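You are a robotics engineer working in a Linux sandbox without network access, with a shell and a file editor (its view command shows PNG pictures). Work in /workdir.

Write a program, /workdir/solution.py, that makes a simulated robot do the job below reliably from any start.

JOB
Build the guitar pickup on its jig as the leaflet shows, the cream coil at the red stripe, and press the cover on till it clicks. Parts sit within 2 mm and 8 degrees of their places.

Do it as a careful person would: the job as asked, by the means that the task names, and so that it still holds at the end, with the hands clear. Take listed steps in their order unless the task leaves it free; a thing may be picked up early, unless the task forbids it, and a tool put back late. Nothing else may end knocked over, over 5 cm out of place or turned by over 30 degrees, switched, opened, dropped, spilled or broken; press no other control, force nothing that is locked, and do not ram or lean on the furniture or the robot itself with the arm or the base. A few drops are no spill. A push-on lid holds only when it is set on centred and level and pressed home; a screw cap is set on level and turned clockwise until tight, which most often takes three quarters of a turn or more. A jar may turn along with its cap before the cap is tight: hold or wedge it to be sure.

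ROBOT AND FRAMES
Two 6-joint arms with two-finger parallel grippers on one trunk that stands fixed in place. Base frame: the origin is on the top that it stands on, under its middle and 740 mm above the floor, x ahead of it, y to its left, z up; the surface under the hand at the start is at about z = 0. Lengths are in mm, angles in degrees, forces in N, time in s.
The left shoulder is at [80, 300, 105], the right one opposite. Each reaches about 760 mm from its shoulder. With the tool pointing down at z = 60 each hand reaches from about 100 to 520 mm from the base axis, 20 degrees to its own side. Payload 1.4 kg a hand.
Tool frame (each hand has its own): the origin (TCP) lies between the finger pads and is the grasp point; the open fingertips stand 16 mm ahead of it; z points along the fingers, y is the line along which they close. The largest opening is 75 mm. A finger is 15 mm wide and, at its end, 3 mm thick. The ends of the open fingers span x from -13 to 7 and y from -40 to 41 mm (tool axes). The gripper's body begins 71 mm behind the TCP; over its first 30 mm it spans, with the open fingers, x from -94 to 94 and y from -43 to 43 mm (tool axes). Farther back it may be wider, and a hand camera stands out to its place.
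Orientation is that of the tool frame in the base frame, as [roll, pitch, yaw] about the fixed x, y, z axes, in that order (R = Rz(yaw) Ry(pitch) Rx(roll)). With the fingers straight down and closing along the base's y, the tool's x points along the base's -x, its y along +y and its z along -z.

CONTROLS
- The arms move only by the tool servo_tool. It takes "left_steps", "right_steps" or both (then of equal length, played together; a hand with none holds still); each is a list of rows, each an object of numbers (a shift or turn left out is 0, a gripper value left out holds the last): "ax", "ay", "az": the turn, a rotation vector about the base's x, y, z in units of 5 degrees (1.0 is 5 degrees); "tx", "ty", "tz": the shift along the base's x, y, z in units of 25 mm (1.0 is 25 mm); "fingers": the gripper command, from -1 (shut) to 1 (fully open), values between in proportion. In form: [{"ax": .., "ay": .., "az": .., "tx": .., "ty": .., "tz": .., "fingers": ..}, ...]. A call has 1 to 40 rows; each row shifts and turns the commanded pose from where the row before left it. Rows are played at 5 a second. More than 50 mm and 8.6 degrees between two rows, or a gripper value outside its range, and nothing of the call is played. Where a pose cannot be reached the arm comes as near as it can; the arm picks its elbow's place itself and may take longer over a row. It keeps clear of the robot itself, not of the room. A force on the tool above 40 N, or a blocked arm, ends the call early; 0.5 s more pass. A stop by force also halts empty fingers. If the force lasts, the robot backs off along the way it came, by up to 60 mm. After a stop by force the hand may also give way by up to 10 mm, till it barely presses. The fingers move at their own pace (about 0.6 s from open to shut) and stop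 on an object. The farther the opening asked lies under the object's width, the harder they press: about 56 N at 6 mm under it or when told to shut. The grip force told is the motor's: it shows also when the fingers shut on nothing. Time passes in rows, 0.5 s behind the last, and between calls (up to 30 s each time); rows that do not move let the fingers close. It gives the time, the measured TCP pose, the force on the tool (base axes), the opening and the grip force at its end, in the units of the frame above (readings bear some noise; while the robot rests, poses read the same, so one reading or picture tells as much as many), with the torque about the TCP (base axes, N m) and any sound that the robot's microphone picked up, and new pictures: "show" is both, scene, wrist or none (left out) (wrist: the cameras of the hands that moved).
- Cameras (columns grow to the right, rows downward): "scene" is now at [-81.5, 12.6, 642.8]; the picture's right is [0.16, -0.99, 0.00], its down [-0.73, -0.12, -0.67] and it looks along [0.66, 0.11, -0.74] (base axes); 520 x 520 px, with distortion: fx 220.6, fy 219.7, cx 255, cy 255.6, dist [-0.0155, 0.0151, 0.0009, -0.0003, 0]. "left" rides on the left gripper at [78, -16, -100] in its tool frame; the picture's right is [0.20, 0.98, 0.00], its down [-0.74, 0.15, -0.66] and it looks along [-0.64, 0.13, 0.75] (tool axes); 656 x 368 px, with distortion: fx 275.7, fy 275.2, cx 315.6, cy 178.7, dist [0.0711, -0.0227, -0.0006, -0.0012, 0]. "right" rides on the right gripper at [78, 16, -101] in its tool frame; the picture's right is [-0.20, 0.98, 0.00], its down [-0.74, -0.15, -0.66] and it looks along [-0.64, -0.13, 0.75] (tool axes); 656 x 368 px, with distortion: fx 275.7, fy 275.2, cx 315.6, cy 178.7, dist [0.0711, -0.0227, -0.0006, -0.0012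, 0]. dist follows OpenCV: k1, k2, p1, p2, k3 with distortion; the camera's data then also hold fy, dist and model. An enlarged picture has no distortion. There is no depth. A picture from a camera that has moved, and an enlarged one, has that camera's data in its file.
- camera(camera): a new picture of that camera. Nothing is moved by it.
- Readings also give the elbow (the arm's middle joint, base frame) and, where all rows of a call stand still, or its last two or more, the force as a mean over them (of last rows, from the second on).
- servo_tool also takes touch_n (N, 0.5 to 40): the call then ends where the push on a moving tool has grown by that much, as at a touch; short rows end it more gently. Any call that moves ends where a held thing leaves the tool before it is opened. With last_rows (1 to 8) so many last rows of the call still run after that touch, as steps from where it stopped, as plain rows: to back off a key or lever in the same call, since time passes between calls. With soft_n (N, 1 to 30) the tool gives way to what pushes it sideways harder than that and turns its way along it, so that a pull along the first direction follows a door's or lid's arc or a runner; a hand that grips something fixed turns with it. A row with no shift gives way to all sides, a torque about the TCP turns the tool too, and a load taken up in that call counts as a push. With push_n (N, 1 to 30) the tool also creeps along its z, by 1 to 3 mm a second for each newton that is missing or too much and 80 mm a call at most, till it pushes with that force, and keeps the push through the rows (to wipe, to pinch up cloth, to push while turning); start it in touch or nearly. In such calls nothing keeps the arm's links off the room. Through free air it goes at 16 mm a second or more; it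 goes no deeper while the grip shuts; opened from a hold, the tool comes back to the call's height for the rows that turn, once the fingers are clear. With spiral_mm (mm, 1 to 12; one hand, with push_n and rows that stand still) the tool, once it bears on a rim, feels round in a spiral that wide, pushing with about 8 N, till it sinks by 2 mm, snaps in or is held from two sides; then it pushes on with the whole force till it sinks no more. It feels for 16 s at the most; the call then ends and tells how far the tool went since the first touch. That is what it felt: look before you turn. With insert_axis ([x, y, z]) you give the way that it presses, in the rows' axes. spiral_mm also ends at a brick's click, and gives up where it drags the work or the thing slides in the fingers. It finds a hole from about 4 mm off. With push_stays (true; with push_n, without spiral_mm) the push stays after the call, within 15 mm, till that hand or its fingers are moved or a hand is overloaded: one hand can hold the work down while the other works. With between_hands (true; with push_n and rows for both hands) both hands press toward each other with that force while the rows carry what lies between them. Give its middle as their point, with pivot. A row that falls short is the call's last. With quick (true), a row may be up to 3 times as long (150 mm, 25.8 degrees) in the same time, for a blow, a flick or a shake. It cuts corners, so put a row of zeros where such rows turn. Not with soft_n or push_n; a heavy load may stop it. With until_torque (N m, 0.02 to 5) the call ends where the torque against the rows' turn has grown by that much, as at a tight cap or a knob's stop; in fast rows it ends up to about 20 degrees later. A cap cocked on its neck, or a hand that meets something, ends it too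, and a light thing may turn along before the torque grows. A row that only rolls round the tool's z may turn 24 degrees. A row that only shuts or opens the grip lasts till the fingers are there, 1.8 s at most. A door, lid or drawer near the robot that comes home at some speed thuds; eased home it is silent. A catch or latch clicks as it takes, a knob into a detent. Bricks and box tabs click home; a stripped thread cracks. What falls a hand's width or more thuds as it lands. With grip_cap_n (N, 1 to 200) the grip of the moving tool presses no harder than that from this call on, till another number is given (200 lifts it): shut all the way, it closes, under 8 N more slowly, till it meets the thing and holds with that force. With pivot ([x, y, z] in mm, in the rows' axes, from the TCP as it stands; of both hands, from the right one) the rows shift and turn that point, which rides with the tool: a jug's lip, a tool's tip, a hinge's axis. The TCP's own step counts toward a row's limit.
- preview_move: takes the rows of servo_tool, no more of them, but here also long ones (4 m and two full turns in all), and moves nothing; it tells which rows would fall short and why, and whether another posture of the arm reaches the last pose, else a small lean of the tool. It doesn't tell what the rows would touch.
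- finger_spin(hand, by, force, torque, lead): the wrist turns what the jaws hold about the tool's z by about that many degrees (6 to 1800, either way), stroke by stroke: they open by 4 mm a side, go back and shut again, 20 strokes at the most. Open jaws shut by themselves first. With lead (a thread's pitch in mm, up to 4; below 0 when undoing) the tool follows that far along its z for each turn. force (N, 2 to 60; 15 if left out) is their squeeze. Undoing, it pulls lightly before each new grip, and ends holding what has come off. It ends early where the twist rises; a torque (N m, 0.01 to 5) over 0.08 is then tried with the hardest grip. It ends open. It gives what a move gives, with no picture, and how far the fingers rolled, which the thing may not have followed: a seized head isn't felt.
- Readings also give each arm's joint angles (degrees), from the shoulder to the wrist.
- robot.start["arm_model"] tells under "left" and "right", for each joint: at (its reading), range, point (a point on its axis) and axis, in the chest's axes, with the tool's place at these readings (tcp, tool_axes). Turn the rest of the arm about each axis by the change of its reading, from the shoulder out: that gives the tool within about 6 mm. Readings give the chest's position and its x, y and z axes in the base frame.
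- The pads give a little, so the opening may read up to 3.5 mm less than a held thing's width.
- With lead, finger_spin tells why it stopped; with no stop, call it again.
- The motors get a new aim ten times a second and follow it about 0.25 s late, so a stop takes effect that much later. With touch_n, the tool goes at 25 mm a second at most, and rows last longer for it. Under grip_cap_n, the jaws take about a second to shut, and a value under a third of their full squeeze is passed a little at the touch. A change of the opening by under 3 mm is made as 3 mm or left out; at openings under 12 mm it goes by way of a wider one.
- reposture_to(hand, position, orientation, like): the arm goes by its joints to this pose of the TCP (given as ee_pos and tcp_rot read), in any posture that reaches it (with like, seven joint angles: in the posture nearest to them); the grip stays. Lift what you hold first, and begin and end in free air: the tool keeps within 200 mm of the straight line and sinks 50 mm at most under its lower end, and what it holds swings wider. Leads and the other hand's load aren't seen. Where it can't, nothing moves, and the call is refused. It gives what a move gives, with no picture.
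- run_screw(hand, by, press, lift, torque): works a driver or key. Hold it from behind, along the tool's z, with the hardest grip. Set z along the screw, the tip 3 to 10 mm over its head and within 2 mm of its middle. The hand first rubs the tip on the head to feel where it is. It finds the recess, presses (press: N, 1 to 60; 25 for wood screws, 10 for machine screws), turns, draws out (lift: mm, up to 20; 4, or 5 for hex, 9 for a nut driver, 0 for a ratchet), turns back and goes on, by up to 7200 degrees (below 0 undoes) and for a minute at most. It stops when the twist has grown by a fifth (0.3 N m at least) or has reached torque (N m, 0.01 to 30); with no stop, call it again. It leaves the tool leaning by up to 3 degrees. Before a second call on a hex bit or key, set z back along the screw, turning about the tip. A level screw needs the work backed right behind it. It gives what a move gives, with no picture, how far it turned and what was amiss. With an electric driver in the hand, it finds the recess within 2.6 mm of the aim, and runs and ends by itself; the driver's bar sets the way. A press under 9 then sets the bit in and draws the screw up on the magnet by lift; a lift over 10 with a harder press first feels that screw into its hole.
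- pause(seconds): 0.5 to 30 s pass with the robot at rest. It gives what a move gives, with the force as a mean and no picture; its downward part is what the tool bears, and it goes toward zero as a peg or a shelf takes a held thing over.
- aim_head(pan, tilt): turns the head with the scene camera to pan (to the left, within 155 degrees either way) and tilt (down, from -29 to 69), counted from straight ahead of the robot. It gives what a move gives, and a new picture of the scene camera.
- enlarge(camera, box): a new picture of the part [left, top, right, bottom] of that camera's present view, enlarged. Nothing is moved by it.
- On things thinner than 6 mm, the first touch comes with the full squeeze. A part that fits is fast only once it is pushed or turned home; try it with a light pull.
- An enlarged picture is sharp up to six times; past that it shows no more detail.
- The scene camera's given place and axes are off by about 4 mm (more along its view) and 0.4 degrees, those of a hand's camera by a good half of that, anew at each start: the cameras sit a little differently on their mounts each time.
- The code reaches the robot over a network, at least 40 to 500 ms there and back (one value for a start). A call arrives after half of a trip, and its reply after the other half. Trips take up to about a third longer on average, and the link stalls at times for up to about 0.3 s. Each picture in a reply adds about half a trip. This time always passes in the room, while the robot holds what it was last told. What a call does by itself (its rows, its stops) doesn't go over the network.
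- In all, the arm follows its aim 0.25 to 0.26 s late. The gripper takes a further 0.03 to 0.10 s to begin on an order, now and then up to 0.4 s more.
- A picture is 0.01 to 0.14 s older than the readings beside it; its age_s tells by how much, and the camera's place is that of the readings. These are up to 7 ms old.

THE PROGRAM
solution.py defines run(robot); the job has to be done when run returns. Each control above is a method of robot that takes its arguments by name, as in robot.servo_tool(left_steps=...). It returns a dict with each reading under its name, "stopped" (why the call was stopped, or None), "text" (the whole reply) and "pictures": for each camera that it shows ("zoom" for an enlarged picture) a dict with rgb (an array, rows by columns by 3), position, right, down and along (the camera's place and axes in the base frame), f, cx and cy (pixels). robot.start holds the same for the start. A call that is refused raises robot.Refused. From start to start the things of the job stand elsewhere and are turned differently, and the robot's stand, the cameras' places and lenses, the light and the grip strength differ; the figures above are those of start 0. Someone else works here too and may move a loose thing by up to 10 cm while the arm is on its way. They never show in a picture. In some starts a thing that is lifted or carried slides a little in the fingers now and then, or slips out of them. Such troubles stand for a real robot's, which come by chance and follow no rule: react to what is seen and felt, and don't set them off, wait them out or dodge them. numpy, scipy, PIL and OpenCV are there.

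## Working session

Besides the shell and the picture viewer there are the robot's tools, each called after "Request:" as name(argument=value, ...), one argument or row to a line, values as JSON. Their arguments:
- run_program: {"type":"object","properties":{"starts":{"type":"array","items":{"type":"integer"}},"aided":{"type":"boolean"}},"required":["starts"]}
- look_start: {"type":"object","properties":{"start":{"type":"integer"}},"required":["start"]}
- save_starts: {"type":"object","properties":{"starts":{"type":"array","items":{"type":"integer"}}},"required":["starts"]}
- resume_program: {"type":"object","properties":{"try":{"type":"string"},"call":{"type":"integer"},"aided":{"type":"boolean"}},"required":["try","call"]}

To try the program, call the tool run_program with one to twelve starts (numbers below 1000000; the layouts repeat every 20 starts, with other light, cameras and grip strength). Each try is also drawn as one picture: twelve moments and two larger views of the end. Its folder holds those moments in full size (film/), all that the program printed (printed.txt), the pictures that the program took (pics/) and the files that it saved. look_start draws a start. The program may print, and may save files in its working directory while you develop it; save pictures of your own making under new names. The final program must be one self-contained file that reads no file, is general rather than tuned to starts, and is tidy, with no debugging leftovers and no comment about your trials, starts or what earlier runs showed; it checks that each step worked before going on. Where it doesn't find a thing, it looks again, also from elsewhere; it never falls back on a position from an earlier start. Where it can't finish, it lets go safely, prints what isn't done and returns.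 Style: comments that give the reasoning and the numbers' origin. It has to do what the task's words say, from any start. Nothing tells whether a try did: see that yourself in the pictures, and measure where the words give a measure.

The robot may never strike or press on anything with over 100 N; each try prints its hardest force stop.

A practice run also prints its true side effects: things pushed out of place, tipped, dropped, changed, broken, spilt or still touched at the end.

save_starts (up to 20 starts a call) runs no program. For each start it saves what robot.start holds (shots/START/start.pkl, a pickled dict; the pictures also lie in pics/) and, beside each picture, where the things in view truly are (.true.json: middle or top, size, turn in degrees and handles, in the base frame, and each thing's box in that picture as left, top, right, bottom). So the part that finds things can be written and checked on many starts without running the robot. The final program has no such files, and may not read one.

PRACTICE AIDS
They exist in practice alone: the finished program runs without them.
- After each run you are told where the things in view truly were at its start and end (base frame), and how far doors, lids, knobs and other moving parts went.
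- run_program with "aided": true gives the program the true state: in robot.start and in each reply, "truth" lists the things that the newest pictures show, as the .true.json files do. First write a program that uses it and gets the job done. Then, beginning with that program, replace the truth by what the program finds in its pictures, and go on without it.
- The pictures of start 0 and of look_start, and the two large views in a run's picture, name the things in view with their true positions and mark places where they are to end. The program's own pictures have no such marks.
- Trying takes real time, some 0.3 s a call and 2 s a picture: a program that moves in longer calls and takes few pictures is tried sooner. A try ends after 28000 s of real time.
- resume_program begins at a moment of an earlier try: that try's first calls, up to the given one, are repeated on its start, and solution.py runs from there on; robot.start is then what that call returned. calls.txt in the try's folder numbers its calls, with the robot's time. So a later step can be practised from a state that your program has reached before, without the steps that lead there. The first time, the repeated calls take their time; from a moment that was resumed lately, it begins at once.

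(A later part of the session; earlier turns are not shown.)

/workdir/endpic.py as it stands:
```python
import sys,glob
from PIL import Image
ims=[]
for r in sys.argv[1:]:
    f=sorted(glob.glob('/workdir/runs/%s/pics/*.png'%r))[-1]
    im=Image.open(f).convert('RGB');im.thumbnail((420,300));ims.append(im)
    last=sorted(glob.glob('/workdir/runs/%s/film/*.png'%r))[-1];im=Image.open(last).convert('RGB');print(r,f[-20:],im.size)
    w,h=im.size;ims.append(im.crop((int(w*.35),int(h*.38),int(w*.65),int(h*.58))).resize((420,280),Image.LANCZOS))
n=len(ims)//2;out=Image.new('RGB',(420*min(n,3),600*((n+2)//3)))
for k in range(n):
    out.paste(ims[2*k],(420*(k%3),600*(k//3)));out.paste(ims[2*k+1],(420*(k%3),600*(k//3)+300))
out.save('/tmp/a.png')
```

```bash
cd /workdir; cat dev/src/h_table.py; cat dev/src/e_things.py
```

```text
# ---------------------------------------------------------------- what is known of the table

# The coil board's blocks hold the baseplate, the magnet and the spacers at these places on it.
HOLDERS = {BASEPLATE: [at(-40, 45, 28.8)], MAGNET: [at(45, 45, 23)], SPACER: [at(45, -5, 23), at(45, -50, 23)]}


class Table:
    """The fixtures, the seats, the loose parts, and the walls and the clutter that are not to be touched.
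    empty has the sightings that a closer look has not confirmed."""

    def __init__(self):
        self.fixtures, self.seats, self.loose, self.walls, self.empty = [], [], [], [], []
        self.clutter = Relief()

    def seated(self):
        return [seat.part for seat in self.seats if seat.part]

    def things(self):
        return self.fixtures + self.seated() + [part for part in self.loose if part.sure > LIKELY]

    def resting(self, but=()):
        return [thing for thing in self.things() if thing.carrier is None and thing not in but]

    def bodies(self):
        """All that stands in a hand's way."""
        return self.resting() + self.walls + [self.clutter]

    def neighbours(self, part):
        """The loose parts within 12 mm of this one, the nearest first."""
        gaps = {other: other.gap(part.skin()).min() for other in self.loose
                if other is not part and other.sure > LIKELY}
        return sorted((other for other in gaps if gaps[other] < 12), key=gaps.get)

    def strike(self, part):
        self.loose.remove(part)
        self.empty.append(part.p)

    def board_of(self, kind):
        return self.fixtures[1 if kind in (POLE, COVER) else 2]

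    def map(self, wide, top, lacking=None):
        """Takes all anew from the scene camera's pictures. Parts are sought round their boards, and all over
        the table where some are not found or are known to be lacking. Tells whether the fixtures were found."""
        found = find_fixtures(top, self.fixtures, self.seated())
        if found is None:
            return False
        if not self.fixtures:
            self.fixtures, self.seats = found, seats_on(found[0])
        for old, new in zip(self.fixtures, found):
            if norm(new.corners() - old.corners()).max() > 1.5:
                shift = new.T @ inv(old.T)
                log('FIXTURE MOVED', offset(new.T, old.T))  #D
                for thing in [old] + self.seated() * (old.kind is JIG):
                    thing.T = shift @ thing.T
        leaflets = find_leaflet(wide)
        self.walls = leaflets + robot_bases()
        top.foreign |= grown(top.cover(self.walls + robot_parts()), 3)
        self.clutter = find_clutter(top, self.fixtures, leaflets)
        before, self.loose = self.loose, []
        for kind in (BASEPLATE, MAGNET, SPACER, BOBBIN, COVER, POLE):
            most = sum(seat.kind is kind and not seat.part for seat in self.seats)
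            if not most:
                continue
            board = self.board_of(kind)
            expected = [part.T for part in before if part.kind is kind] + [board.T @ T for T in HOLDERS.get(kind, ())]
            extra = 2 * (kind is POLE) + 2 * (kind is lacking)
            for rings in (3,) if kind is lacking else (1, 3):
                parts = detect(top, kind, cells_round(board.p, rings), 55, self.resting(), most + extra,
                               self.clutter, (), expected)
                if kind is POLE or sum(part.sure > CLEAR for part in parts) >= most:
                    break
            for part in parts[:most] if kind is not POLE else ():
                part.sure = max(part.sure, LIKELY + 0.01)   # a big part is in the way even if poorly seen
            self.loose += [part for part in parts if part.sure > 0.7 or all(norm(part.p - p) > 4 for p in self.empty)]
        log('MAP', ' '.join('%s%s%.2f' % (nm(p)[:2], (p.colour or ' ')[0], p.sure) for p in self.loose))  #D
        snap(top, self.things()[3:], ())  #D
        return True

    def candidates(self, seat):
        """The loose parts that may be for this seat: the likely ones or else the doubtful, the surest first.
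        Far from both its board and the jig, a sighting counts less."""
        def merit(part):
            away = min(norm(part.p - fixture.p) for fixture in (self.fixtures[0], self.board_of(part.kind)))
            return part.sure + part.checked + (part.colour == seat.colour) - max(0, away - 150) / 200

        parts = sorted((part for part in self.loose if part.sure > DOUBTFUL and seat.takes(part)), key=merit)[::-1]
        return [part for part in parts if part.sure > LIKELY] or parts

    def open_seats(self, name):
        return [seat for seat in self.seats if seat.name == name and not seat.part]

    def intruders(self):
        """The loose parts that lie on the pickup or against it, the highest first."""
        back = inv(self.fixtures[0].T)
        parts = [part for part in self.loose if part.sure > LIKELY and
                 np.all(np.abs(carry(back, part.skin()) - 50 * EZ) < (45, 24, 27), axis=1).any()]
        return sorted(parts, key=lambda part: -part.p[2])

    def accept(self, part, seat):
        """Counts the part as seated if it sits in this seat or in one like it; tells whether it does."""
        for like in self.open_seats(seat.name):
            if like.takes(part) and like.holds(part):
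                self.loose.remove(part)
                part.cov, like.part = spread(0.4, 0.2, 0.5, 0.1), part
                if part.kind is POLE:
                    part.T = like.T
                return True
        return False

    def revise(self, view, kind, place, reach, blind):
        """Searches a hand's picture for things of that kind round the place. Each one found takes over from
        the nearest one known; gives those that were found."""
        old = [part for part in self.loose
               if part.kind is kind and norm((part.p - place)[:2]) < reach + kind.shape.radius]
        seen = []
        for new in detect(view, kind, [place], reach, self.resting(old), 4 if kind is POLE else max(1, len(old)),
                          self.clutter, blind, [part.T for part in old]):
            near = [part for part in old if part not in seen and norm((part.p - new.p)[:2]) < 6 + kind.shape.radius]
            # Two sightings at one place vouch for each other.
            vouched = any(part.sure > LIKELY and (kind is not POLE or norm(part.p - new.p) < 6) for part in near)
            if new.sure > ((LIKELY, DOUBTFUL) if kind is POLE else (CLEAR, LIKELY))[vouched]:
                part = min(near, key=lambda part: norm(part.p - new.p)) if near else new
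                # Of the poses that look the same, the one nearest to the old keeps a chosen grip valid.
                part.T = min((new.T @ T for T in kind.alike), key=lambda T: norm(offset(T, part.T)[3:]))
                part.sure, part.cov, part.checked = max(new.sure, LIKELY + 0.01), new.cov, True
                if kind is not BOBBIN or abs(part.T[2, 2]) > 0.7:   # a coil on its side hardly shows its flanges
                    part.colour = new.colour
                self.loose += [part] * (part is new)
                seen.append(part)
        return seen

    def spare_places(self, part):
        """Poses, with costs, on free and level ground near the jig in which the part lies more as its seat
        needs it. It may be let go tipped by 0.7 of the angle at which it would balance, and then drops flat."""
        heights = np.maximum(Relief(self.resting([part]) + self.walls).heights, self.clutter.heights)
        r, jig, spots = int(part.shape.radius + 20), self.fixtures[0], []
        grid = np.array(list(itertools.product(range(150, 400, 10), range(-330, 331, 10))))
        grid = grid[norm(grid - MAST) > 200]   # nearer to the mast, the robot holds a leaning hand back
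        for p in grid[np.argsort(norm(grid - jig.p[:2] + [80, 0]))]:
            i, j = p - NEAR_CORNER
            ground = heights[i - r:i + r, j - r:j + r]
            apart = all(norm(p - spot[:2]) > 60 for spot in spots)
            if len(spots) < 3 and apart and np.ptp(ground) < 0.5 and ground.max() < 14:
                spots.append(np.r_[p, ground.max()])
        present = levelled(part.T[:3, :3])
        most = min(42, 0.7 * np.degrees(np.arctan2(*part.kind.half[1:])))
        faces = [(90, 0), (0, 2)] if part.kind is POLE else \
            [(0, 0)] + [(k * tip, cost) for tip, cost in ((most / 2, 0.5), (most, 1.2), (90, 8)) for k in SIGNS]
        turns = [(turn([0, 0, heading(jig.T[:3, 0]) + yaw]) @ turn([tip, 0, 0]), cost + abs(yaw) / 90)
                 for tip, cost in faces for yaw in (0, 45, -45, 90)] + [(present, 11)]
        return sorted(((pose(R, spot + (0.3 - (part.shape.corners @ R[2]).min()) * EZ), cost + 0.5 * k)
                       for k, spot in enumerate(spots) for R, cost in turns), key=lambda goal: goal[1])
# ---------------------------------------------------------------- kinds of things

HALF_TURNS = [at(), at(yaw=180)]
FLIP = pose(turn([180, 0, 0]))
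ANY_SIDE_UP = HALF_TURNS + [T @ FLIP for T in HALF_TURNS]
UPRIGHT, SIDEWAYS, OVERTURNED = [(0, 0, 0)], [(90, 0, 0), (-90, 0, 0)], [(180, 0, 0)]
PROPPED = [(17, 0, 0), (-17, 0, 0), (0, 17, 0), (0, -17, 0)]   # with one side or end on a board's edge


def rests(*groups, step=6, span=180):
    """For each group, the orientations of a thing that is tipped by one of its turns and then faces any way."""
    return [[turn(yaw * EZ) @ turn(face) for face in faces for yaw in range(0, span, step)] for faces in groups]


class Kind:
    """What is the same for all things of a kind.

    rests are the orientations that it is looked for in, and alike the turns that leave it looking the
    same. box is the part that the fingers may take (sizes, and the height of its top), grips are the
    axes that they may close along with a cost for each, and depths how far down they go, the best first."""

    def __init__(self, shape, rests, alike=(np.eye(4),), box=None, grips=(), depths=(), colours=(None,)):
        self.shape, self.rests, self.alike, self.grips, self.depths = shape, rests, alike, grips, depths
        self.colours = colours
        if box:
            self.half = np.array(box[:3]) / 2
            self.middle = (box[3] - self.half[2]) * EZ


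def bar(length, width, height, depths, colour):
    return Kind(Shape(1.0).block(length, width, -height / 2, height / 2), rests(UPRIGHT, SIDEWAYS[:1], PROPPED[2:]),
                ANY_SIDE_UP, (length, width, height, height / 2), ((1, 0), (0, 3), (2, 0.5)), depths, [colour])


JIG, COIL_BOARD, POLE_BOARD = (Kind(shape, rests(UPRIGHT, span=360))
                               for shape in (jig_shape(), coil_board_shape(), pole_board_shape()))
BASEPLATE = Kind(baseplate_shape(), rests(UPRIGHT, PROPPED, OVERTURNED), HALF_TURNS,
                 (68, 36, 6.8, 1.9), ((1, 0), (0, 4)), (9, 6.5, 4.5))
MAGNET = bar(58, 12.3, 5.85, (4.0, 3.0), "grey")
SPACER = bar(56, 4, 5.85, (3.2, 2.6), "wood")
BOBBIN = Kind(bobbin_shape(), rests(UPRIGHT, PROPPED, SIDEWAYS[:1]), ANY_SIDE_UP,
              (66.7, 17.3, 11.04, 5.52), ((0, 0), (1, 0.5), (2, 0.5)), (14.5, 10.3, 8, 5), ("cream", "black"))
COVER = Kind(cover_shape(), rests(UPRIGHT, PROPPED, SIDEWAYS + OVERTURNED), HALF_TURNS,
             (71, 39, 19.54, 9.77), ((1, 0), (2, 0.5), (0, 6)), (10, 6.5, 4))
POLE = Kind(pole_shape(), [[np.eye(3)]] + rests(SIDEWAYS[:1], step=12) + rests([(27, 0, 0)], step=30, span=360),
            [at(yaw=yaw) @ T for yaw in range(0, 360, 15) for T in (at(), FLIP)],
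            (4.76, 4.76, 18, 9), ((1, 0), (2, 2)), (6, 8, 4.2), ("silver", "gold"))


class Thing(Body):
    """A thing on the table. cov is how well its pose is known, sure how certainly it is there at all, and
    checked whether a hand's camera has seen it. A steady one serves as a landmark."""

    def __init__(self, kind, T, steady=False):
        super().__init__(T, kind.shape)
        self.kind, self.steady, self.colour, self.sure, self.checked = kind, steady, None, 1.0, False
        self.cov, self.share = spread(2.5, 0.7, 3, 0.4), 0.0


class Seat:
    """Where a part belongs: at link on its parent.

    The part waits hover mm over its seat, clear of its neighbours, till its way down is true within
    play mm at the height aim, where it first has to fit. Below the height caught it is sure to have
    entered. drops are the heights over the seat at which it may be let go, each with a cost."""

    def __init__(self, name, kind, colour, parent, link, hover=0, aim=0, play=0, caught=0, drops=((0, 0),)):
        self.name, self.kind, self.colour, self.parent, self.link = name, kind, colour, parent, link
        self.hover, self.aim, self.play, self.caught, self.drops = hover, aim, play, caught, drops
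        self.part, self.tries, self.searches = None, 0, 0

    @property
    def T(self):
        return self.parent.part.T @ self.link

    def supports(self):
        """The parts under this seat."""
        return [seat.part for seat in (self.parent, self.parent.parent) if seat and not seat.part.steady]

    def goals(self):
        return [(raised(self.T, drop), cost) for drop, cost in self.drops]

    def error(self, part):
        """How far the part is from sitting here: (mm, degrees)."""
        poses = [part.T @ T for T in part.kind.alike]
        tilt = min(angle(T[:3, 2], self.T[:3, 2]) if part.kind is POLE else norm(offset(T, self.T)[3:]) for T in poses)
        return norm(part.p - self.T[:3, 3]), tilt

    def takes(self, part):
        """Only a close look tells the colour of a doubtful sighting."""
        doubtful = part.sure < LIKELY and not part.checked
        return part.kind is self.kind and (self.colour in (None, part.colour) or doubtful)

    def holds(self, part):
        """The task allows 2 mm and 8 degrees; the rest is left for the error of the measurement."""
        return np.all(np.less(self.error(part), (1.4, 5)))


MOUTH = 16.9   # how far a hole's mouth lies over the foot of the pole that stands in it


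def seats_on(jig):
    """The seats in the leaflet's order. Each play is about half of what the lead-ins catch."""
    root = Seat("jig", JIG, None, None, at())
    root.part = jig
    # The plate rests on the jig's block; its legs meet the block 9.6 mm above that, its ears the pins at 5.7.
    plate = Seat("baseplate", BASEPLATE, None, root, at(z=33.2), 13, 5.5, 0.65, 3.5)
    # The bars pass the brass pins (10.75 mm high) and are caught by studs (2.1 mm high).
    seats = [plate, Seat("magnet", MAGNET, "grey", plate, at(z=2.93), 13, 1.5, 0.6, 1.4)]
    # Only the studs' side of a spacer's slot (12.25 to 16.85) has a lead-in, so the aim leans that way.
    seats += [Seat("spacer", SPACER, "wood", plate, at(y=14.2 * k, z=2.93), 13, 1.7, 0.4, 1.0) for k in SIGNS]
    # The pins' points stand 4.5 mm over the underside of a seated coil. The way down bends toward the
    # robot, so the near coil goes first; the black one is then whichever coil is left.
    coils = [Seat(name, BOBBIN, colour, plate, at(y=y, z=11.8), 13.6, 3.6, 0.5, 2.6)
             for name, colour, y in (("cream coil", "cream", -9), ("black coil", None, 9))]
    seats += coils
    # Once a pole is in, it slides down.
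    for metal, coil in zip(POLE.colours, coils):
        seats += [Seat(metal + " pole", POLE, metal, coil, at(x=x, z=-2.4), MOUTH + 4.1, MOUTH - 0.9, 0.38, MOUTH - 1,
                       ((12, 0), (13.7, 1.5))) for x in HOLES]
    # The cover's rim comes to lie on the coils; its foot passes them from 18.7 mm up, the plate's rim from 3.7.
    return seats + [Seat("cover", COVER, None, plate, at(z=8.8), 23, 17, 0.45, 5.0)]
```

```bash
cd /workdir; cat dev/src/g_find.py
```

```text
# ---------------------------------------------------------------- finding things

NEAR_CORNER, FAR_CORNER = np.array([20, -560]), np.array([540, 560])   # the table before both hands
FOOT_HOLES = list(itertools.product((35, 85), (-253, -212, 212, 253)))   # in the plates that the arms stand on


def on_table(p):
    """Whether the place is so far within the mapped table that the clutter round it is known."""
    return np.all((p[:2] > NEAR_CORNER + 25) & (p[:2] < FAR_CORNER - 25))


def tiles_of(view):
    """Overlapping boxes, a sixth of the view wide, that cover the table."""
    X = np.array([(x, y, 0) for x, y in itertools.product(*np.linspace(NEAR_CORNER, FAR_CORNER, 40).T)])
    uv, w = view.pixel(X).clip(0, view.size), int(view.size[0] / 6) + 1

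    def starts(values):
        n = int(np.ceil((np.ptp(values) - 6) / (w - 6)))
        return np.linspace(values.min(), values.max() - w, n).astype(int).tolist()

    return [[left, top, left + w, top + w] for top in starts(uv[:, 1])
            for left in starts(uv[np.abs(uv[:, 1] - top - w / 2) < w / 2 + 1, 0])]


def overhead(views, scale=1.75):
    """Pictures taken from one place, joined and redrawn as if the camera looked straight down on the
    table, at scale pixels to the millimetre: as many as the scene camera has when enlarged six times."""
    eye = views[0].p
    size = np.round((FAR_CORNER - NEAR_CORNER)[::-1] * scale).astype(int)
    f, c, R = scale * eye[2], (FAR_CORNER - eye[:2])[::-1] * scale, np.c_[-EY, -EX, -EZ]
    total = np.zeros((size[1], size[0], 4), np.float32)
    for view in views:
        H = matrix(view.f, view.c) @ view.T[:3, :3].T @ R @ np.linalg.inv(matrix(f, c))
        # Each picture fades out toward its border, so that seams make no edges.
        u, v = (np.minimum(np.arange(n), np.arange(n)[::-1]).clip(0, 25).astype(np.float32) for n in view.size)
        weighted = np.dstack([view.rgb, np.ones_like(view.rgb[..., 0])]) * np.outer(v, u)[..., None]
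        total += cv2.warpPerspective(weighted, H, tuple(size), flags=cv2.INTER_CUBIC | cv2.WARP_INVERSE_MAP)
    top = View(dict(rgb=(total[..., :3] / np.maximum(total[..., 3:], 1)).round().clip(0, 255), f=f, cx=c[0], cy=c[1],
                    position=eye, right=R[:, 0], down=R[:, 1], along=R[:, 2]))
    top.foreign = grown(np.pad(total[2:-2, 2:-2, 3] < 1, 2, constant_values=True), 4)
    return top


def matrix(f, c):
    return np.array([[f, 0, c[0]], [0, f, c[1]], [0, 0, 1]])


def grown(mask, by):
    return cv2.dilate(mask.astype(np.uint8), cv2.getStructuringElement(cv2.MORPH_ELLIPSE, (2 * int(by) + 1,) * 2))


def blobs(mask, least):
    """The pixels (column, row) of each connected part of the mask with more than least of them, largest first."""
    n, labels, stats, _ = cv2.connectedComponentsWithStats(mask.astype(np.uint8))
    area = stats[:, cv2.CC_STAT_AREA]
    return [np.argwhere(labels == k)[:, ::-1] for k in np.argsort(-area) if k and area[k] > least]


class Relief:
    """How high the table is covered, in cells of 1 mm."""

    def __init__(self, bodies=()):
        self.heights = np.zeros(FAR_CORNER - NEAR_CORNER, np.float32)
        tops = [carry(body.T, corners) for body in bodies for _, _, corners in body.shape.solids]
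        for X in sorted(tops, key=lambda X: X[:, 2].max()):
            self.cover(X, X[:, 2].max())
        # What stands right at a wall is not to count as standing on it.
        self.heights = cv2.erode(self.heights, np.ones((3, 3)))
        for board in (body for body in bodies if body.shape is POLE_BOARD.shape):
            for x, y in RACK_HOLES:
                self.cover(carry(board.T, circle(3.6, 0, x, y)), BOARD_TOP)

    def cover(self, X, height):
        outline = cv2.convexHull(np.round((X[:, :2] - NEAR_CORNER)[:, ::-1]).astype(np.int32))
        cv2.fillConvexPoly(self.heights, outline, float(height))

    def over(self, X):
        """The points' heights over what lies under them."""
        cell = np.round(X[..., :2] - NEAR_CORNER).astype(int).clip(0, np.array(self.heights.shape) - 1)
        return X[..., 2] - self.heights[cell[..., 0], cell[..., 1]]

    gap = over

    def landings(self, body, eye):
        """The poses along the line of sight at which the body rests on something, the highest first."""
        X = body.skin()
        way = (eye - body.p) / (eye - body.p)[2]
        lifts = np.arange(56, -0.1, -0.5) - X[:, 2].min()
        gaps = self.over(X + lifts[:, None, None] * way).min(1)
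        runs = itertools.groupby(range(len(gaps)), lambda k: abs(gaps[k]) < 0.8)
        best = [min(run, key=lambda k: abs(gaps[k])) for close, run in runs if close]
        return [nudged(body.T, np.r_[(lifts[k] - gaps[k]) * way, 0, 0, 0]) for k in best]

    def bears(self, body):
        """Whether the body's middle lies over or between the places where it touches something; a tilted
        body needs a prop as well."""
        X = body.skin()
        slack = 0.6 + 0.06 * body.shape.radius   # what an error of 3.5 degrees makes
        touching = np.min([self.over(X + d) for d in circle(2.5, 0, n=6)], axis=0) < slack
        if not touching.any() or not lies_flat(body.T) and np.ptp(X[touching, 2]) < slack + 1:
            return False
        hull = cv2.convexHull(X[touching, :2].astype(np.float32))
        return cv2.pointPolygonTest(hull, tuple(body.p[:2].tolist()), True) > -slack / 2


CHANCE = 0.3   # how well a model's edges are confirmed in clutter where the thing is not


def unexplained(view, shrink, known, blind=()):
    """The view's maps without the edges of the known things, and low where no part can be or be seen."""
    maps = view.maps(shrink, blind, CHANCE / 2)
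    known = [body for body in known if view.shows(body)]
    masks = np.zeros((8,) + maps.shape[1:], np.uint8)
    for body in known:
        E = body.shape.edges[seen_rows(view, body, [(other, 0.2) for other in known], 3000)]
        ends = [view.pixel(carry(body.T, E[:, :3] + k * body.shape.step / 2 * E[:, 3:6])) for k in SIGNS]
        for _, _, corners in body.shape.solids:
            hull = cv2.convexHull(view.pixel(carry(body.T, corners)).astype(np.float32))[:, 0]
            ends = np.r_[ends[0], hull], np.r_[ends[1], np.roll(hull, 1, 0)]
        way = way_of((ends[1] - ends[0])[:, ::-1] * [1, -1])
        lines = np.round((np.stack(ends, 1).clip(-9999, 9999) + 0.5) / shrink - 0.5).astype(np.int32)
        thickness = int(np.clip(2 * view.scale(body.p) / shrink, 3, 7))
        for k, mask in enumerate(masks):
            cv2.polylines(mask, lines[(way - k + 1) % 8 < 3], False, 1, thickness)
    maps[:8] = np.where(masks, np.minimum(maps[:8], CHANCE), maps[:8])
    maps[:, cv2.resize(view.foreign, maps.shape[:0:-1], interpolation=cv2.INTER_NEAREST) > 0] = 0
    return maps


def sightings(view, maps, shrink, shape, turns, cells, reach):
    """Rough poses with one of these turns, the best first, at which the maps show the shape within reach
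    mm of the cells."""
    out, body = [], Body(np.eye(4), shape)
    for centre in cells:
        r = reach * view.scale(centre)
        scores = []
        for R in turns:
            body.T = pose(R, centre)
            X, which, weight = template(view, [body], (), 70, -r)
            scores.append(shift_scores(maps, view.pixel(X), which, weight, r, shrink))
        scores = np.array(scores)
        for score, u, v in peaks(scores.max(0), 60, 0.2):
            p = view.on_level(view.pixel(centre) + shrink * (np.array([u, v]) - scores.shape[1] // 2), centre[2])
            out.append((score, pose(turns[scores[:, v, u].argmax()], p)))
    kept = []
    for score, T in sorted(out, key=lambda sighting: -sighting[0]):
        # One thing makes many peaks: the best three stand for it.
        apart = norm(np.reshape([other[:3, 3] for other in kept], (-1, 3)) - T[:3, 3])
        if apart.min(initial=99) > 2.5 and (apart < 1.3 * shape.radius).sum() < 3:
            kept.append(T)
    return kept


def lies_flat(T):
    return np.abs(T[2, :3]).max() > np.cos(np.radians(3))


def fallen(thing):
    return thing.kind is POLE and abs(thing.T[2, 2]) < 0.5


def levelled(R):
    """R, tipped till the axis that is nearest to upright is quite so."""
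    up = R[:, np.abs(R[2]).argmax()]
    up = up * np.sign(up[2])
    return turn(unit(cross(up, EZ)) * angle(up, EZ)) @ R


def streak(view, maps, shrink, pole, screens):
    """A pole's side mirrors the room as stripes along it, which can outshine its outline. Gives how well (0 to 1)
    such stripes fill the pole and end round it, and the pose within 2.5 mm at which they do so best."""
    axis = pole.T[:3, 2]
    across = cross(axis, unit(view.p - pole.p))
    along, aside = np.array(list(itertools.product(np.arange(-12, 13, 1.5), (-4.5, -3.6, -2, -1, 0, 1, 2, 3.6, 4.5)))).T
    X = pole.p + np.outer(along, axis) + np.outer(aside, unit(across))
    clear, middle = ~hidden(view, X, screens) & view.sees(X), np.abs(aside) < 3
    zones = [clear & zone for zone in (middle & (np.abs(along) < 8), ~middle,
                                       middle & (along > 10), middle & (along < -10))]
    if norm(across) < 0.6 or zones[0].sum() < 15 or not np.any(zones[1:]):
        return 0.0, pole.T
    way = way_of(np.diff(view.pixel([pole.p, pole.p + axis]), axis=0)[:, ::-1] * [1, -1]).repeat(len(X))
    reach = 2.5 * view.scale(pole.p)
    within, *around = (shift_scores(maps, view.pixel(X[zone]), way, np.ones(zone.sum()), reach, shrink)
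                       for zone in zones if zone.any())
    score, u, v = peaks(within - np.max(around, axis=0), 1, -2)[0]
    uv = view.pixel(pole.p) + shrink * (np.array([u, v]) - len(within) // 2)
    return score, pose(pole.T[:3, :3], view.on_level(uv, pole.p[2]))


def judge(view, maps, shrink, thing, relief, screens):
    """Fits a roughly placed thing, lets it come to rest, and notes how sure (0 to 1) the sighting is."""
    flat = lies_flat(thing.T)
    cov = spread(2, 0.2 if flat else 8, 4, 0.3)
    Fit({thing: cov}, [(view, thing, ())], (5, 4, 3, 2.5) if flat else (7, 6, 5, 4, 3, 2.5))
    best = 0.0, thing.T
    for thing.T in relief.landings(thing, view.p):
        fit = Fit({thing: cov}, [(view, thing, screens)], (3, 2.5, 2))
        X, which, weight = template(view, [thing], screens, 200)
        # Any straight edge confirms one side of a thing, so the weaker side counts twice.
        left = (X - thing.p) @ cross(thing.T[:3, thing.kind.half.argmax()], thing.p - view.p) > 0
        sides = [shift_scores(maps, view.pixel(X[side]), which[side], weight[side], 0, shrink).item()
                 for side in (left, ~left)]
        fresh = (sum(sides) + min(sides)) / 3
        if fallen(thing):
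            stripes, T = streak(view, maps, shrink, thing, screens)
            log('     streak %.2f %.2f' % (fresh, stripes)) if os.environ.get('V') else 0  #D
            # A highlight may lie 2 mm off the middle, so a fair outline tells the place better.
            fresh, thing.T = max(fresh, stripes), T if stripes > fresh + 0.25 else thing.T
        # What is hidden tells little either way. Lying poles and tilted things are rarer, and have
        # more ways to fit by chance.
        sure = CHANCE + ((fit.share[thing] + 2 * fresh) / 3 - CHANCE) * share_in_sight(view, thing, screens) ** 0.5
        sure -= 0.2 * (not relief.bears(thing))
        sure -= 0.03 * (not flat) if thing.kind is not POLE else 0.09 if not flat else 0.05 * fallen(thing)
        log('     ', thing.p, thing.T[2, :3], '%.2f %.2f %.2f' % (fit.share[thing], fresh, share_in_sight(view, thing, screens)), relief.bears(thing), '%.2f' % sure) if os.environ.get('V') else 0  #D
        best = max(best, (sure, thing.T), key=lambda b: b[0])
    thing.sure, thing.T = best
    thing.cov = spread(2.5, 0.7, 3, 0.4) if flat else spread(3, 5, 4, 2)
    thing.colour = colour_of(view, thing, screens)


def colour_of(view, thing, screens=()):
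    """The colour of a coil, a pole or a bar, or "other" where it has none that its kind comes in."""
    def shown(X):
        X = carry(thing.T, X)
        clear = ~hidden(view, X, [screen for screen in screens if screen[0] is not thing])
        return view.colours(view.pixel(X[clear] if clear.any() else X))

    if thing.kind is BOBBIN:
        # A cream flange is about as bright as the brightest things in a picture, and has a yellowness of 0.3.
        # A black one is a fifth as bright but for glare, which is white.
        rgb = np.median(shown(stadium(60, 11.5, 5.6 * np.sign((view.p - thing.p) @ thing.T[:3, 2]))), axis=0)
        value = view.brightness(rgb)
        thing.value = value  #D
        return "cream" if value > 0.5 and tints(rgb)[1] > 0.14 else "black"
    if thing.kind is POLE:
        # Gold has a yellowness over 1 but for its highlights; silver has 0.5 at most, where it mirrors wood.
        up = thing.T[2, 2]
        side = np.vstack([circle(1.4, z, n=6) for z in range(-7, 8)])
        rgb = shown(circle(1.0, 9 * np.sign(up), n=8) if abs(up) > 0.7 else side)
        value = np.percentile(tints(rgb)[1], 70)
        thing.value = value  #D
        return "gold" if value > 0.66 else "silver" if value > -0.15 else "other"
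    if thing.kind in (MAGNET, SPACER):
        a, b = tints(np.median(shown(np.outer(np.linspace(-25, 25, 25), EX)), axis=0))
        return "grey" if max(abs(a), abs(b)) < 0.24 else "wood" if 0.1 < a < 0.48 and 0.24 < b < 0.72 else "other"
    return None


def covered(view, seat, screens):
    """Whether something lies or stands at the seat's hole. The bare flange round it is of one colour within 0.3."""
    coil = seat.parent.part
    L = circle(5.3, 5.52, seat.link[0, 3], n=24)
    X = carry(coil.T, L[norm(np.abs(L[:, :2]) - [20, 0]) > 2.2])   # but for the pins' holes
    X = X[view.sees(X) & ~hidden(view, X, [screen for screen in screens if screen[0].carrier])]
    c = np.log(view.colours(view.pixel(X)) + 15) if len(X) else np.zeros((1, 3))
    return (np.abs(c - np.median(c, axis=0)).max(1) > 0.4).sum() > 1


def filling(view, seat, screens):
    """What shows in the seat's hole: the coil's dark "copper", a pole's colour, or white "glare" off a pole's end.
    None where the hole is hidden, or where the view grazes it and sees only its rim."""
    X = carry(seat.T, np.r_[circle(0.6, 8.5, n=4), circle(1.4, 8.5, n=10)])
    X = X[view.sees(X) & ~hidden(view, X, [screen for screen in screens if screen[0] is not seat.part])]
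    if len(X) < 9 or grazes(view, seat):
        return None
    rgb = np.median(view.colours(view.pixel(X)), axis=0)
    a, b = tints(rgb)
    log('   filling %.2f %.2f %.2f' % (a, b, view.brightness(rgb))) if not seat.part else 0  #D
    # Copper has a redness over 0.3 and at most as much yellowness; gold has three times as much. Silver that
    # mirrors something red is as red, but over 0.5 in brightness, which the shade in a hole keeps under 0.37.
    if a > 0.27 and a > 0.65 * b and view.brightness(rgb) < 0.42 or rgb.mean() < 10:
        return "copper"
    return "gold" if b > 0.55 else "glare" if rgb.max() > 230 or view.brightness(rgb) > 1.1 else "silver"


def grazes(view, seat):
    return angle(view.p - seat.T[:3, 3], EZ) > 68


# How sure a sighting is that chance hardly ever makes, that counts as a thing, or that is worth a closer look.
CLEAR, LIKELY, DOUBTFUL = 0.58, 0.45, 0.35


def detect(view, kind, cells, reach, known, most, clutter, blind=(), expected=()):
    """Up to most things of that kind near the cells, the surest first. The expected poses are favoured."""
    shrink = max(1, round(np.median([view.scale(c) for c in cells]) * (0.55 if kind is POLE else 1.1)))
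    maps, relief = unexplained(view, shrink, known, blind), Relief(known)
    screens = [(body, 0.2) for body in list(known) + list(blind) if view.shows(body)]
    found = {}

    def weigh(poses, favour=0.0):
        for thing in (Thing(kind, T) for T in poses):
            judge(view, maps, shrink, thing, relief, screens)
            # The tray's and the leaflet's lines look like a bar. A plug's pin or a stretch of lead looks like a
            # pole, but has more of the plug or the lead at its end, be it only in the picture.
            false = np.mean(clutter.over(thing.skin() * [1, 1, 0]) < -20) > 0.3
            if kind is POLE:
                false |= clutter.over(carry(thing.T, np.outer(np.linspace(-16, 16, 9), EZ)) * [1, 1, 0]).min() < 0
                sleeve = carry(thing.T, np.vstack([circle(5, z, n=6) for z in range(-16, 17, 4)]))
                thing.sure -= 0.15 * (clutter.over(view.on_level(view.pixel(sleeve), 3) * [1, 1, 0]).min() < 0)
            if thing.sure > DOUBTFUL and thing.colour in kind.colours and on_table(thing.p) and not false:
                found[thing] = thing.sure + favour

    weigh(expected, 0.05)
    for turns in kind.rests if sum(thing.sure > CLEAR for thing in found) < most else ():
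        weigh(sightings(view, maps, shrink, kind.shape, turns, cells, reach)[:3 * most + 3])
    out, taken = [], view.cover((), 2)
    for thing in sorted(found, key=found.get)[::-1]:
        mask = view.cover([thing], 2)
        if len(out) < most and (mask & taken).sum() < 0.2 * mask.sum():
            out.append(thing)
            taken |= grown(mask, 1)
    return out


def find_fixtures(top, before, seated):
    """The jig and the two boards, or None. They lie flat on the table, which also sets the camera's height
    and tilt. Where they were before is tried first."""
    maps, out, screens = top.maps(5), [], [(part, 0.2) for part in seated]
    cells = [np.array([300, y, 0.0]) for y in (-345, -115, 115, 345)]

    def fits(thing):
        return agreement(top, [thing], screens, seek(top, thing, spread(5, 0.01, 4, 0.01), [thing], screens)) > 0.5

    for k, kind in enumerate((JIG, POLE_BOARD, COIL_BOARD)):
        thing = Thing(kind, before[k].T if before else at(), steady=True)
        if not (before and fits(thing)):
            thing.T = (sightings(top, maps, 5, kind.shape, kind.rests[0], cells, 150) + [at()])[0]
            if not fits(thing):
                return None
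        out.append(thing)
        maps[:, top.cover([thing], 5) > 0] = 0
    free = {thing: spread(3, 0.01, 2, 0.01) for thing in out} | {top: spread(0.01, 0.4, 0.01, 5)}
    Fit(free, [(top, thing, screens) for thing in out], (4, 3, 2.5, 2, 2))
    return out


def find_leaflet(view):
    """The leaflet as a slab: the brightest large patch, whose lower edge stands on the table."""
    light = view.image.min(2)
    X = view.on_level(np.moveaxis(np.indices(light.shape)[::-1], 0, -1), 0)
    ahead = (X[..., 0] > 300) & (np.abs(X[..., 1]) < 0.5 * X[..., 0] + 250) & (X[..., 0] < 1400)
    for uv in blobs(ahead & (light > 0.8 * np.percentile(light[ahead], 93)), 2000)[:1]:
        hull = view.on_level(cv2.convexHull(uv.astype(np.int32))[:, 0], 0)
        a, b = (hull[(hull[:, 0] + k * hull[:, 1] / 2).argmin()] for k in SIGNS)
        # It is 420 by 297 mm and leans back by 25 degrees; a little less is on the safe side.
        foot, head = (rect(60, norm(b - a) + 8, z, x=27 + 0.42 * z) for z in (0, 280))
        return [Body(at(*(a + b) / 2, heading(b - a) - 90), Shape(9).body(foot, head, weight=0))]
    return []


def find_clutter(top, fixtures, leaflets):
    """The leads (9 mm high) and the tray (26 mm): long patches of strong red, blue or yellow. The table
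    behind the leaflet's foot counts like the tray, and the foot plates' holes, which look like poles, like leads."""
    a, b = tints(top.image)
    relief, scale = Relief(), top.scale(np.zeros(3))
    mask = np.zeros(a.shape, np.float32)
    free = (top.foreign | grown(top.cover(fixtures), 3)) == 0
    # Gold and copper are yellow too, but no part is over 90 mm long.
    for colour, least in ((a - b > 0.7, 30), (b < -0.35, 30), ((b > 1.0) & (a < 0.5), 100)):
        colour &= free
        for uv in blobs(grown(colour, 4 * scale), 300 * scale ** 2):
            if max(cv2.minAreaRect(uv.astype(np.float32))[1]) > least * scale:
                uv = uv[colour[uv[:, 1], uv[:, 0]]]
                mask[uv[:, 1], uv[:, 0]] = 26 if len(uv) > 3000 * scale ** 2 else 9
    # The tray is filled in where other things lie in it.
    mask[cv2.morphologyEx((mask > 20).astype(np.uint8), cv2.MORPH_CLOSE, np.ones((61, 61))) > 0] = 26
    top.foreign |= grown(mask > 0, 2.5 * scale)
    cells = np.moveaxis(np.indices(relief.heights.shape), 0, -1) + NEAR_CORNER
    mask = cv2.dilate(mask, np.ones((9, 9)))
    relief.heights = top.colours(top.pixel(np.dstack([cells, relief.heights])), mask)[..., 0]
    for leaflet in leaflets:
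        relief.cover(carry(leaflet.T, rect(300, 440, 0, x=143)), 26)
    for x, y in FOOT_HOLES:
        relief.cover(circle(14, 0, x, y), 9)
    return relief


def robot_bases():
    """Each arm's column."""
    shape = Shape(9).body(circle(48, 0, n=10), circle(48, 135, n=10), weight=0)
    return [Body(at(60, 300 * side), shape) for side in SIGNS]


def robot_parts():
    """What else the scene camera sees of the parked robot: upper arms, the foot plates' holes, the mast's foot."""
    shape = Shape(9).body(circle(60, 0, *MAST), circle(60, 1, *MAST), weight=0)
    for side in SIGNS:
        shape.body(*(circle(40, z, 65, 318 * side, 10) for z in (90, 400)), weight=0)
    for x, y in FOOT_HOLES:
        shape.body(*(circle(6, z, x, y, 8) for z in (0, 1)), weight=0)
    return [Body(at(), shape)]


def cells_round(p, rings):
    """The middles of 100 mm squares on the table, in so many rings round that place."""
    steps = 100 * np.arange(-rings, rings + 1)
    cells = [np.array([p[0] + x, p[1] + y, 15]) for x in steps for y in steps]
    return [c for c in sorted(cells, key=lambda c: norm(c - p)) if on_table(c)]
```

```bash
cd /workdir; ls runs/039_start105/pics | wc -l; grep -n "" runs/039_start105/calls.txt | sed -n 225,320p | cut -c1-170; cat sheet.py
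```

```text
928
225:225 342.9 s servo_tool
226:226 343.1 s enlarge
227:227 344.4 s servo_tool
228:228 344.6 s enlarge
229:229 346.8 s servo_tool
230:230 348.2 s servo_tool
231:231 348.4 s enlarge
232:232 350.1 s servo_tool
233:233 352.2 s servo_tool
234:234 353.9 s servo_tool
235:235 354.1 s enlarge
236:236 358.5 s servo_tool
237:237 358.6 s enlarge
238:238 359.0 s enlarge
239:239 363.2 s servo_tool
240:240 364.7 s servo_tool
241:241 364.9 s enlarge
242:242 367.1 s servo_tool
243:243 367.3 s enlarge
244:244 369.3 s servo_tool
245:245 370.8 s servo_tool
246:246 372.5 s servo_tool
247:247 372.7 s enlarge
248:248 374.5 s servo_tool
249:249 374.6 s enlarge
250:250 376.8 s servo_tool
251:251 377.0 s enlarge
252:252 378.7 s servo_tool
253:253 380.4 s servo_tool
254:254 385.5 s servo_tool
255:255 386.7 s aim_head
256:256 386.9 s enlarge
257:257 387.2 s enlarge
258:258 387.5 s enlarge
259:259 387.7 s enlarge
260:260 388.0 s enlarge
261:261 388.2 s enlarge
262:262 388.5 s enlarge
263:263 388.8 s enlarge
264:264 389.0 s enlarge
265:265 389.3 s enlarge
266:266 389.6 s enlarge
267:267 400.1 s servo_tool
268:268 400.2 s enlarge
269:269 400.6 s enlarge
270:270 404.8 s servo_tool
271:271 406.3 s servo_tool
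272:272 406.4 s enlarge
273:273 407.7 s servo_tool
274:274 407.9 s enlarge
275:275 410.3 s servo_tool
276:276 410.5 s enlarge
277:277 412.1 s servo_tool
278:278 413.8 s servo_tool
279:279 418.9 s servo_tool
280:280 420.0 s aim_head
281:281 420.3 s enlarge
282:282 420.6 s enlarge
283:283 420.8 s enlarge
284:284 421.1 s enlarge
285:285 421.3 s enlarge
286:286 421.6 s enlarge
287:287 421.9 s enlarge
288:288 422.1 s enlarge
289:289 422.4 s enlarge
290:290 422.7 s enlarge
291:291 422.9 s enlarge
292:292 433.8 s servo_tool
293:293 433.9 s enlarge
294:294 434.3 s enlarge
295:295 438.3 s servo_tool
296:296 438.5 s enlarge
297:297 439.7 s servo_tool
298:298 439.9 s enlarge
299:299 442.1 s servo_tool
300:300 442.4 s enlarge
301:301 444.0 s servo_tool
302:302 444.1 s enlarge
303:303 448.0 s servo_tool
304:304 448.2 s enlarge
305:305 451.0 s servo_tool
306:306 451.2 s enlarge
307:307 452.6 s servo_tool
308:308 452.8 s enlarge
309:309 454.1 s servo_tool
310:310 454.3 s enlarge
311:311 455.6 s servo_tool
312:312 455.8 s enlarge
313:313 457.9 s servo_tool
314:314 458.1 s enlarge
315:315 459.6 s servo_tool
316:316 461.7 s servo_tool
317:317 463.4 s servo_tool
318:318 463.6 s enlarge
319:319 468.0 s servo_tool
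320:320 468.2 s enlarge
import sys,glob,re
from PIL import Image,ImageDraw
run,cols,w=sys.argv[1],int(sys.argv[2]),int(sys.argv[3])
fs=sorted(glob.glob('/workdir/runs/%s/pics/*.png'%run),key=lambda f:int(f.split('/')[-1].split('_')[0]))
num=lambda f:int(f.split('/')[-1].split('_')[0])
sel=[]
for a in sys.argv[4].split(','):
    lo,hi=(a.split('-')+[a])[:2]; sel+=[f for f in fs if int(lo)<=num(f)<=int(hi) and 'zoom' in f]
h=w*9//16;out=Image.new('RGB',(cols*w,h*((len(sel)+cols-1)//cols)))
for k,f in enumerate(sel):
    im=Image.open(f).convert('RGB');im.thumbnail((w,h));ImageDraw.Draw(im).text((3,2),str(num(f)),fill=(255,255,0));out.paste(im,(k%cols*w,k//cols*h))
out.save('/tmp/a.png');print(len(sel),[num(f) for f in sel])
```

```bash
cd /workdir; python3 endpic.py 039_start105 039_start100 039_start104; ls runs/039_start105; ls runs/039_start105/film
```

```text
039_start105 05/pics/941_zoom.png (640, 400)
039_start100 00/pics/738_zoom.png (640, 400)
039_start104 04/pics/727_zoom.png (640, 400)
calls.txt
film
film.png
pics
printed.txt
solution.py
00_0s.png
01_67s.png
02_119s.png
03_173s.png
04_241s.png
05_387s.png
06_521s.png
07_796s.png
08_914s.png
09_1023s.png
10_1211s.png
11_1415s.png
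```

View /tmp/a.png

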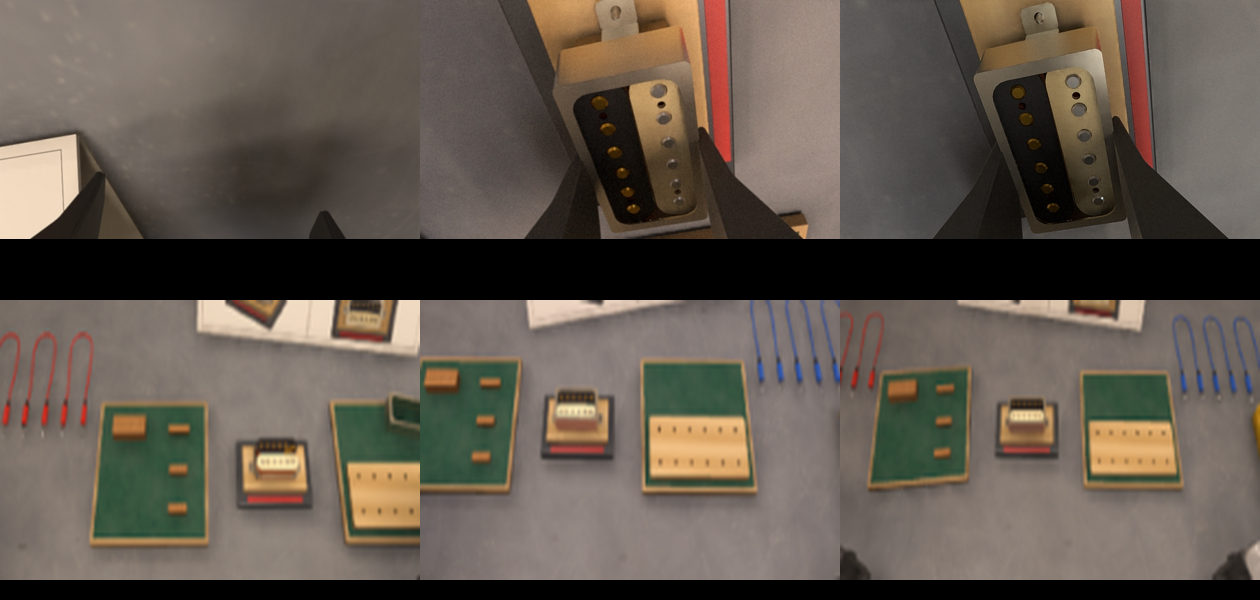

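```bash
cd /workdir; python3 sheet.py 039_start105 5 320 615-641,655-668
```

```text
20 [615, 617, 620, 623, 625, 627, 629, 631, 633, 637, 639, 640, 655, 656, 658, 659, 661, 662, 665, 667]
```

View /tmp/a.png

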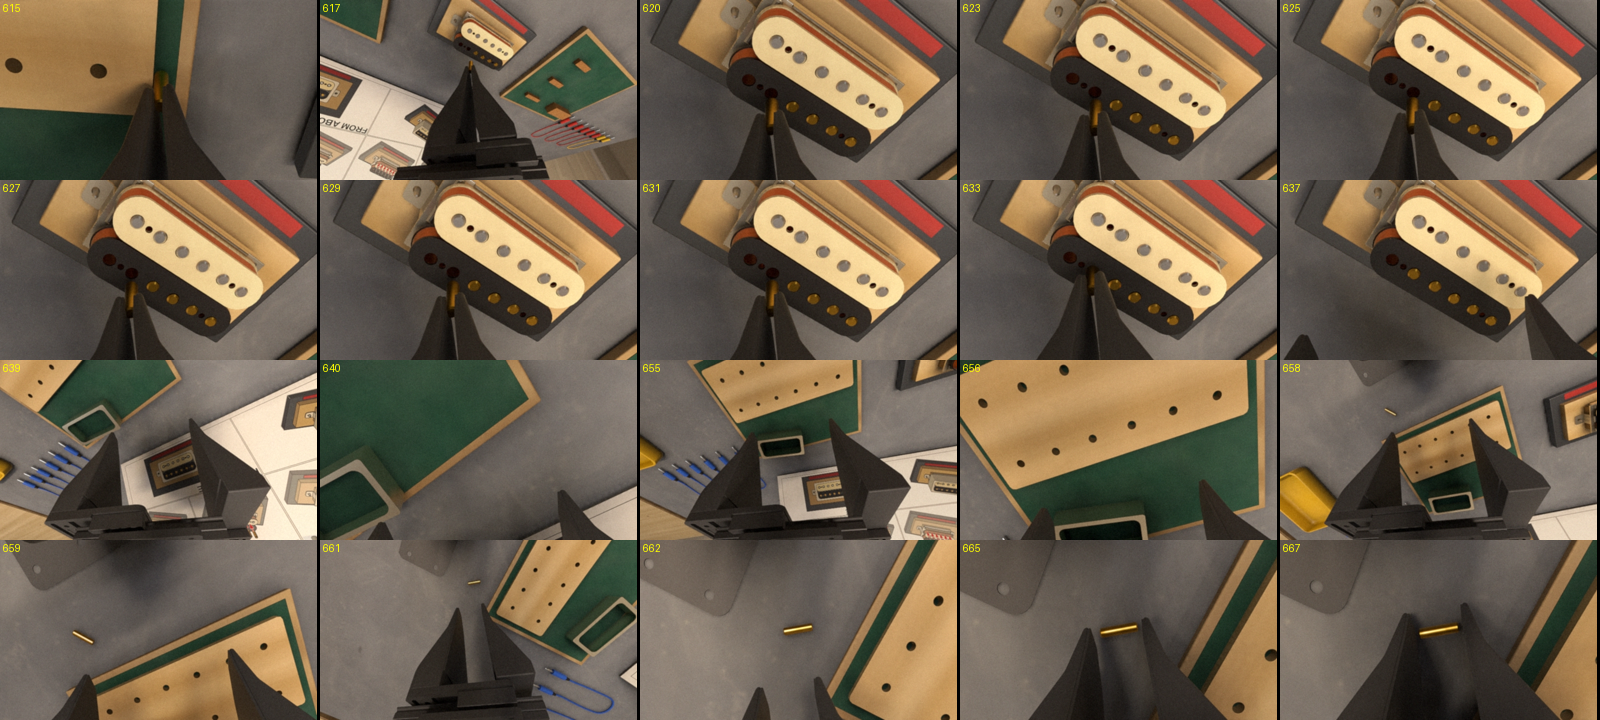

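```bash
cd /workdir; python3 sheet.py 039_start105 5 320 668-728,742-760
```

```text
37 [669, 671, 675, 677, 683, 684, 686, 687, 690, 692, 694, 696, 699, 702, 704, 706, 708, 710, 714, 716, 717, 720, 722, 724, 742, 743, 745, 746, 748, 749, 751, 752, 754, 755, 757, 758, 760]
```

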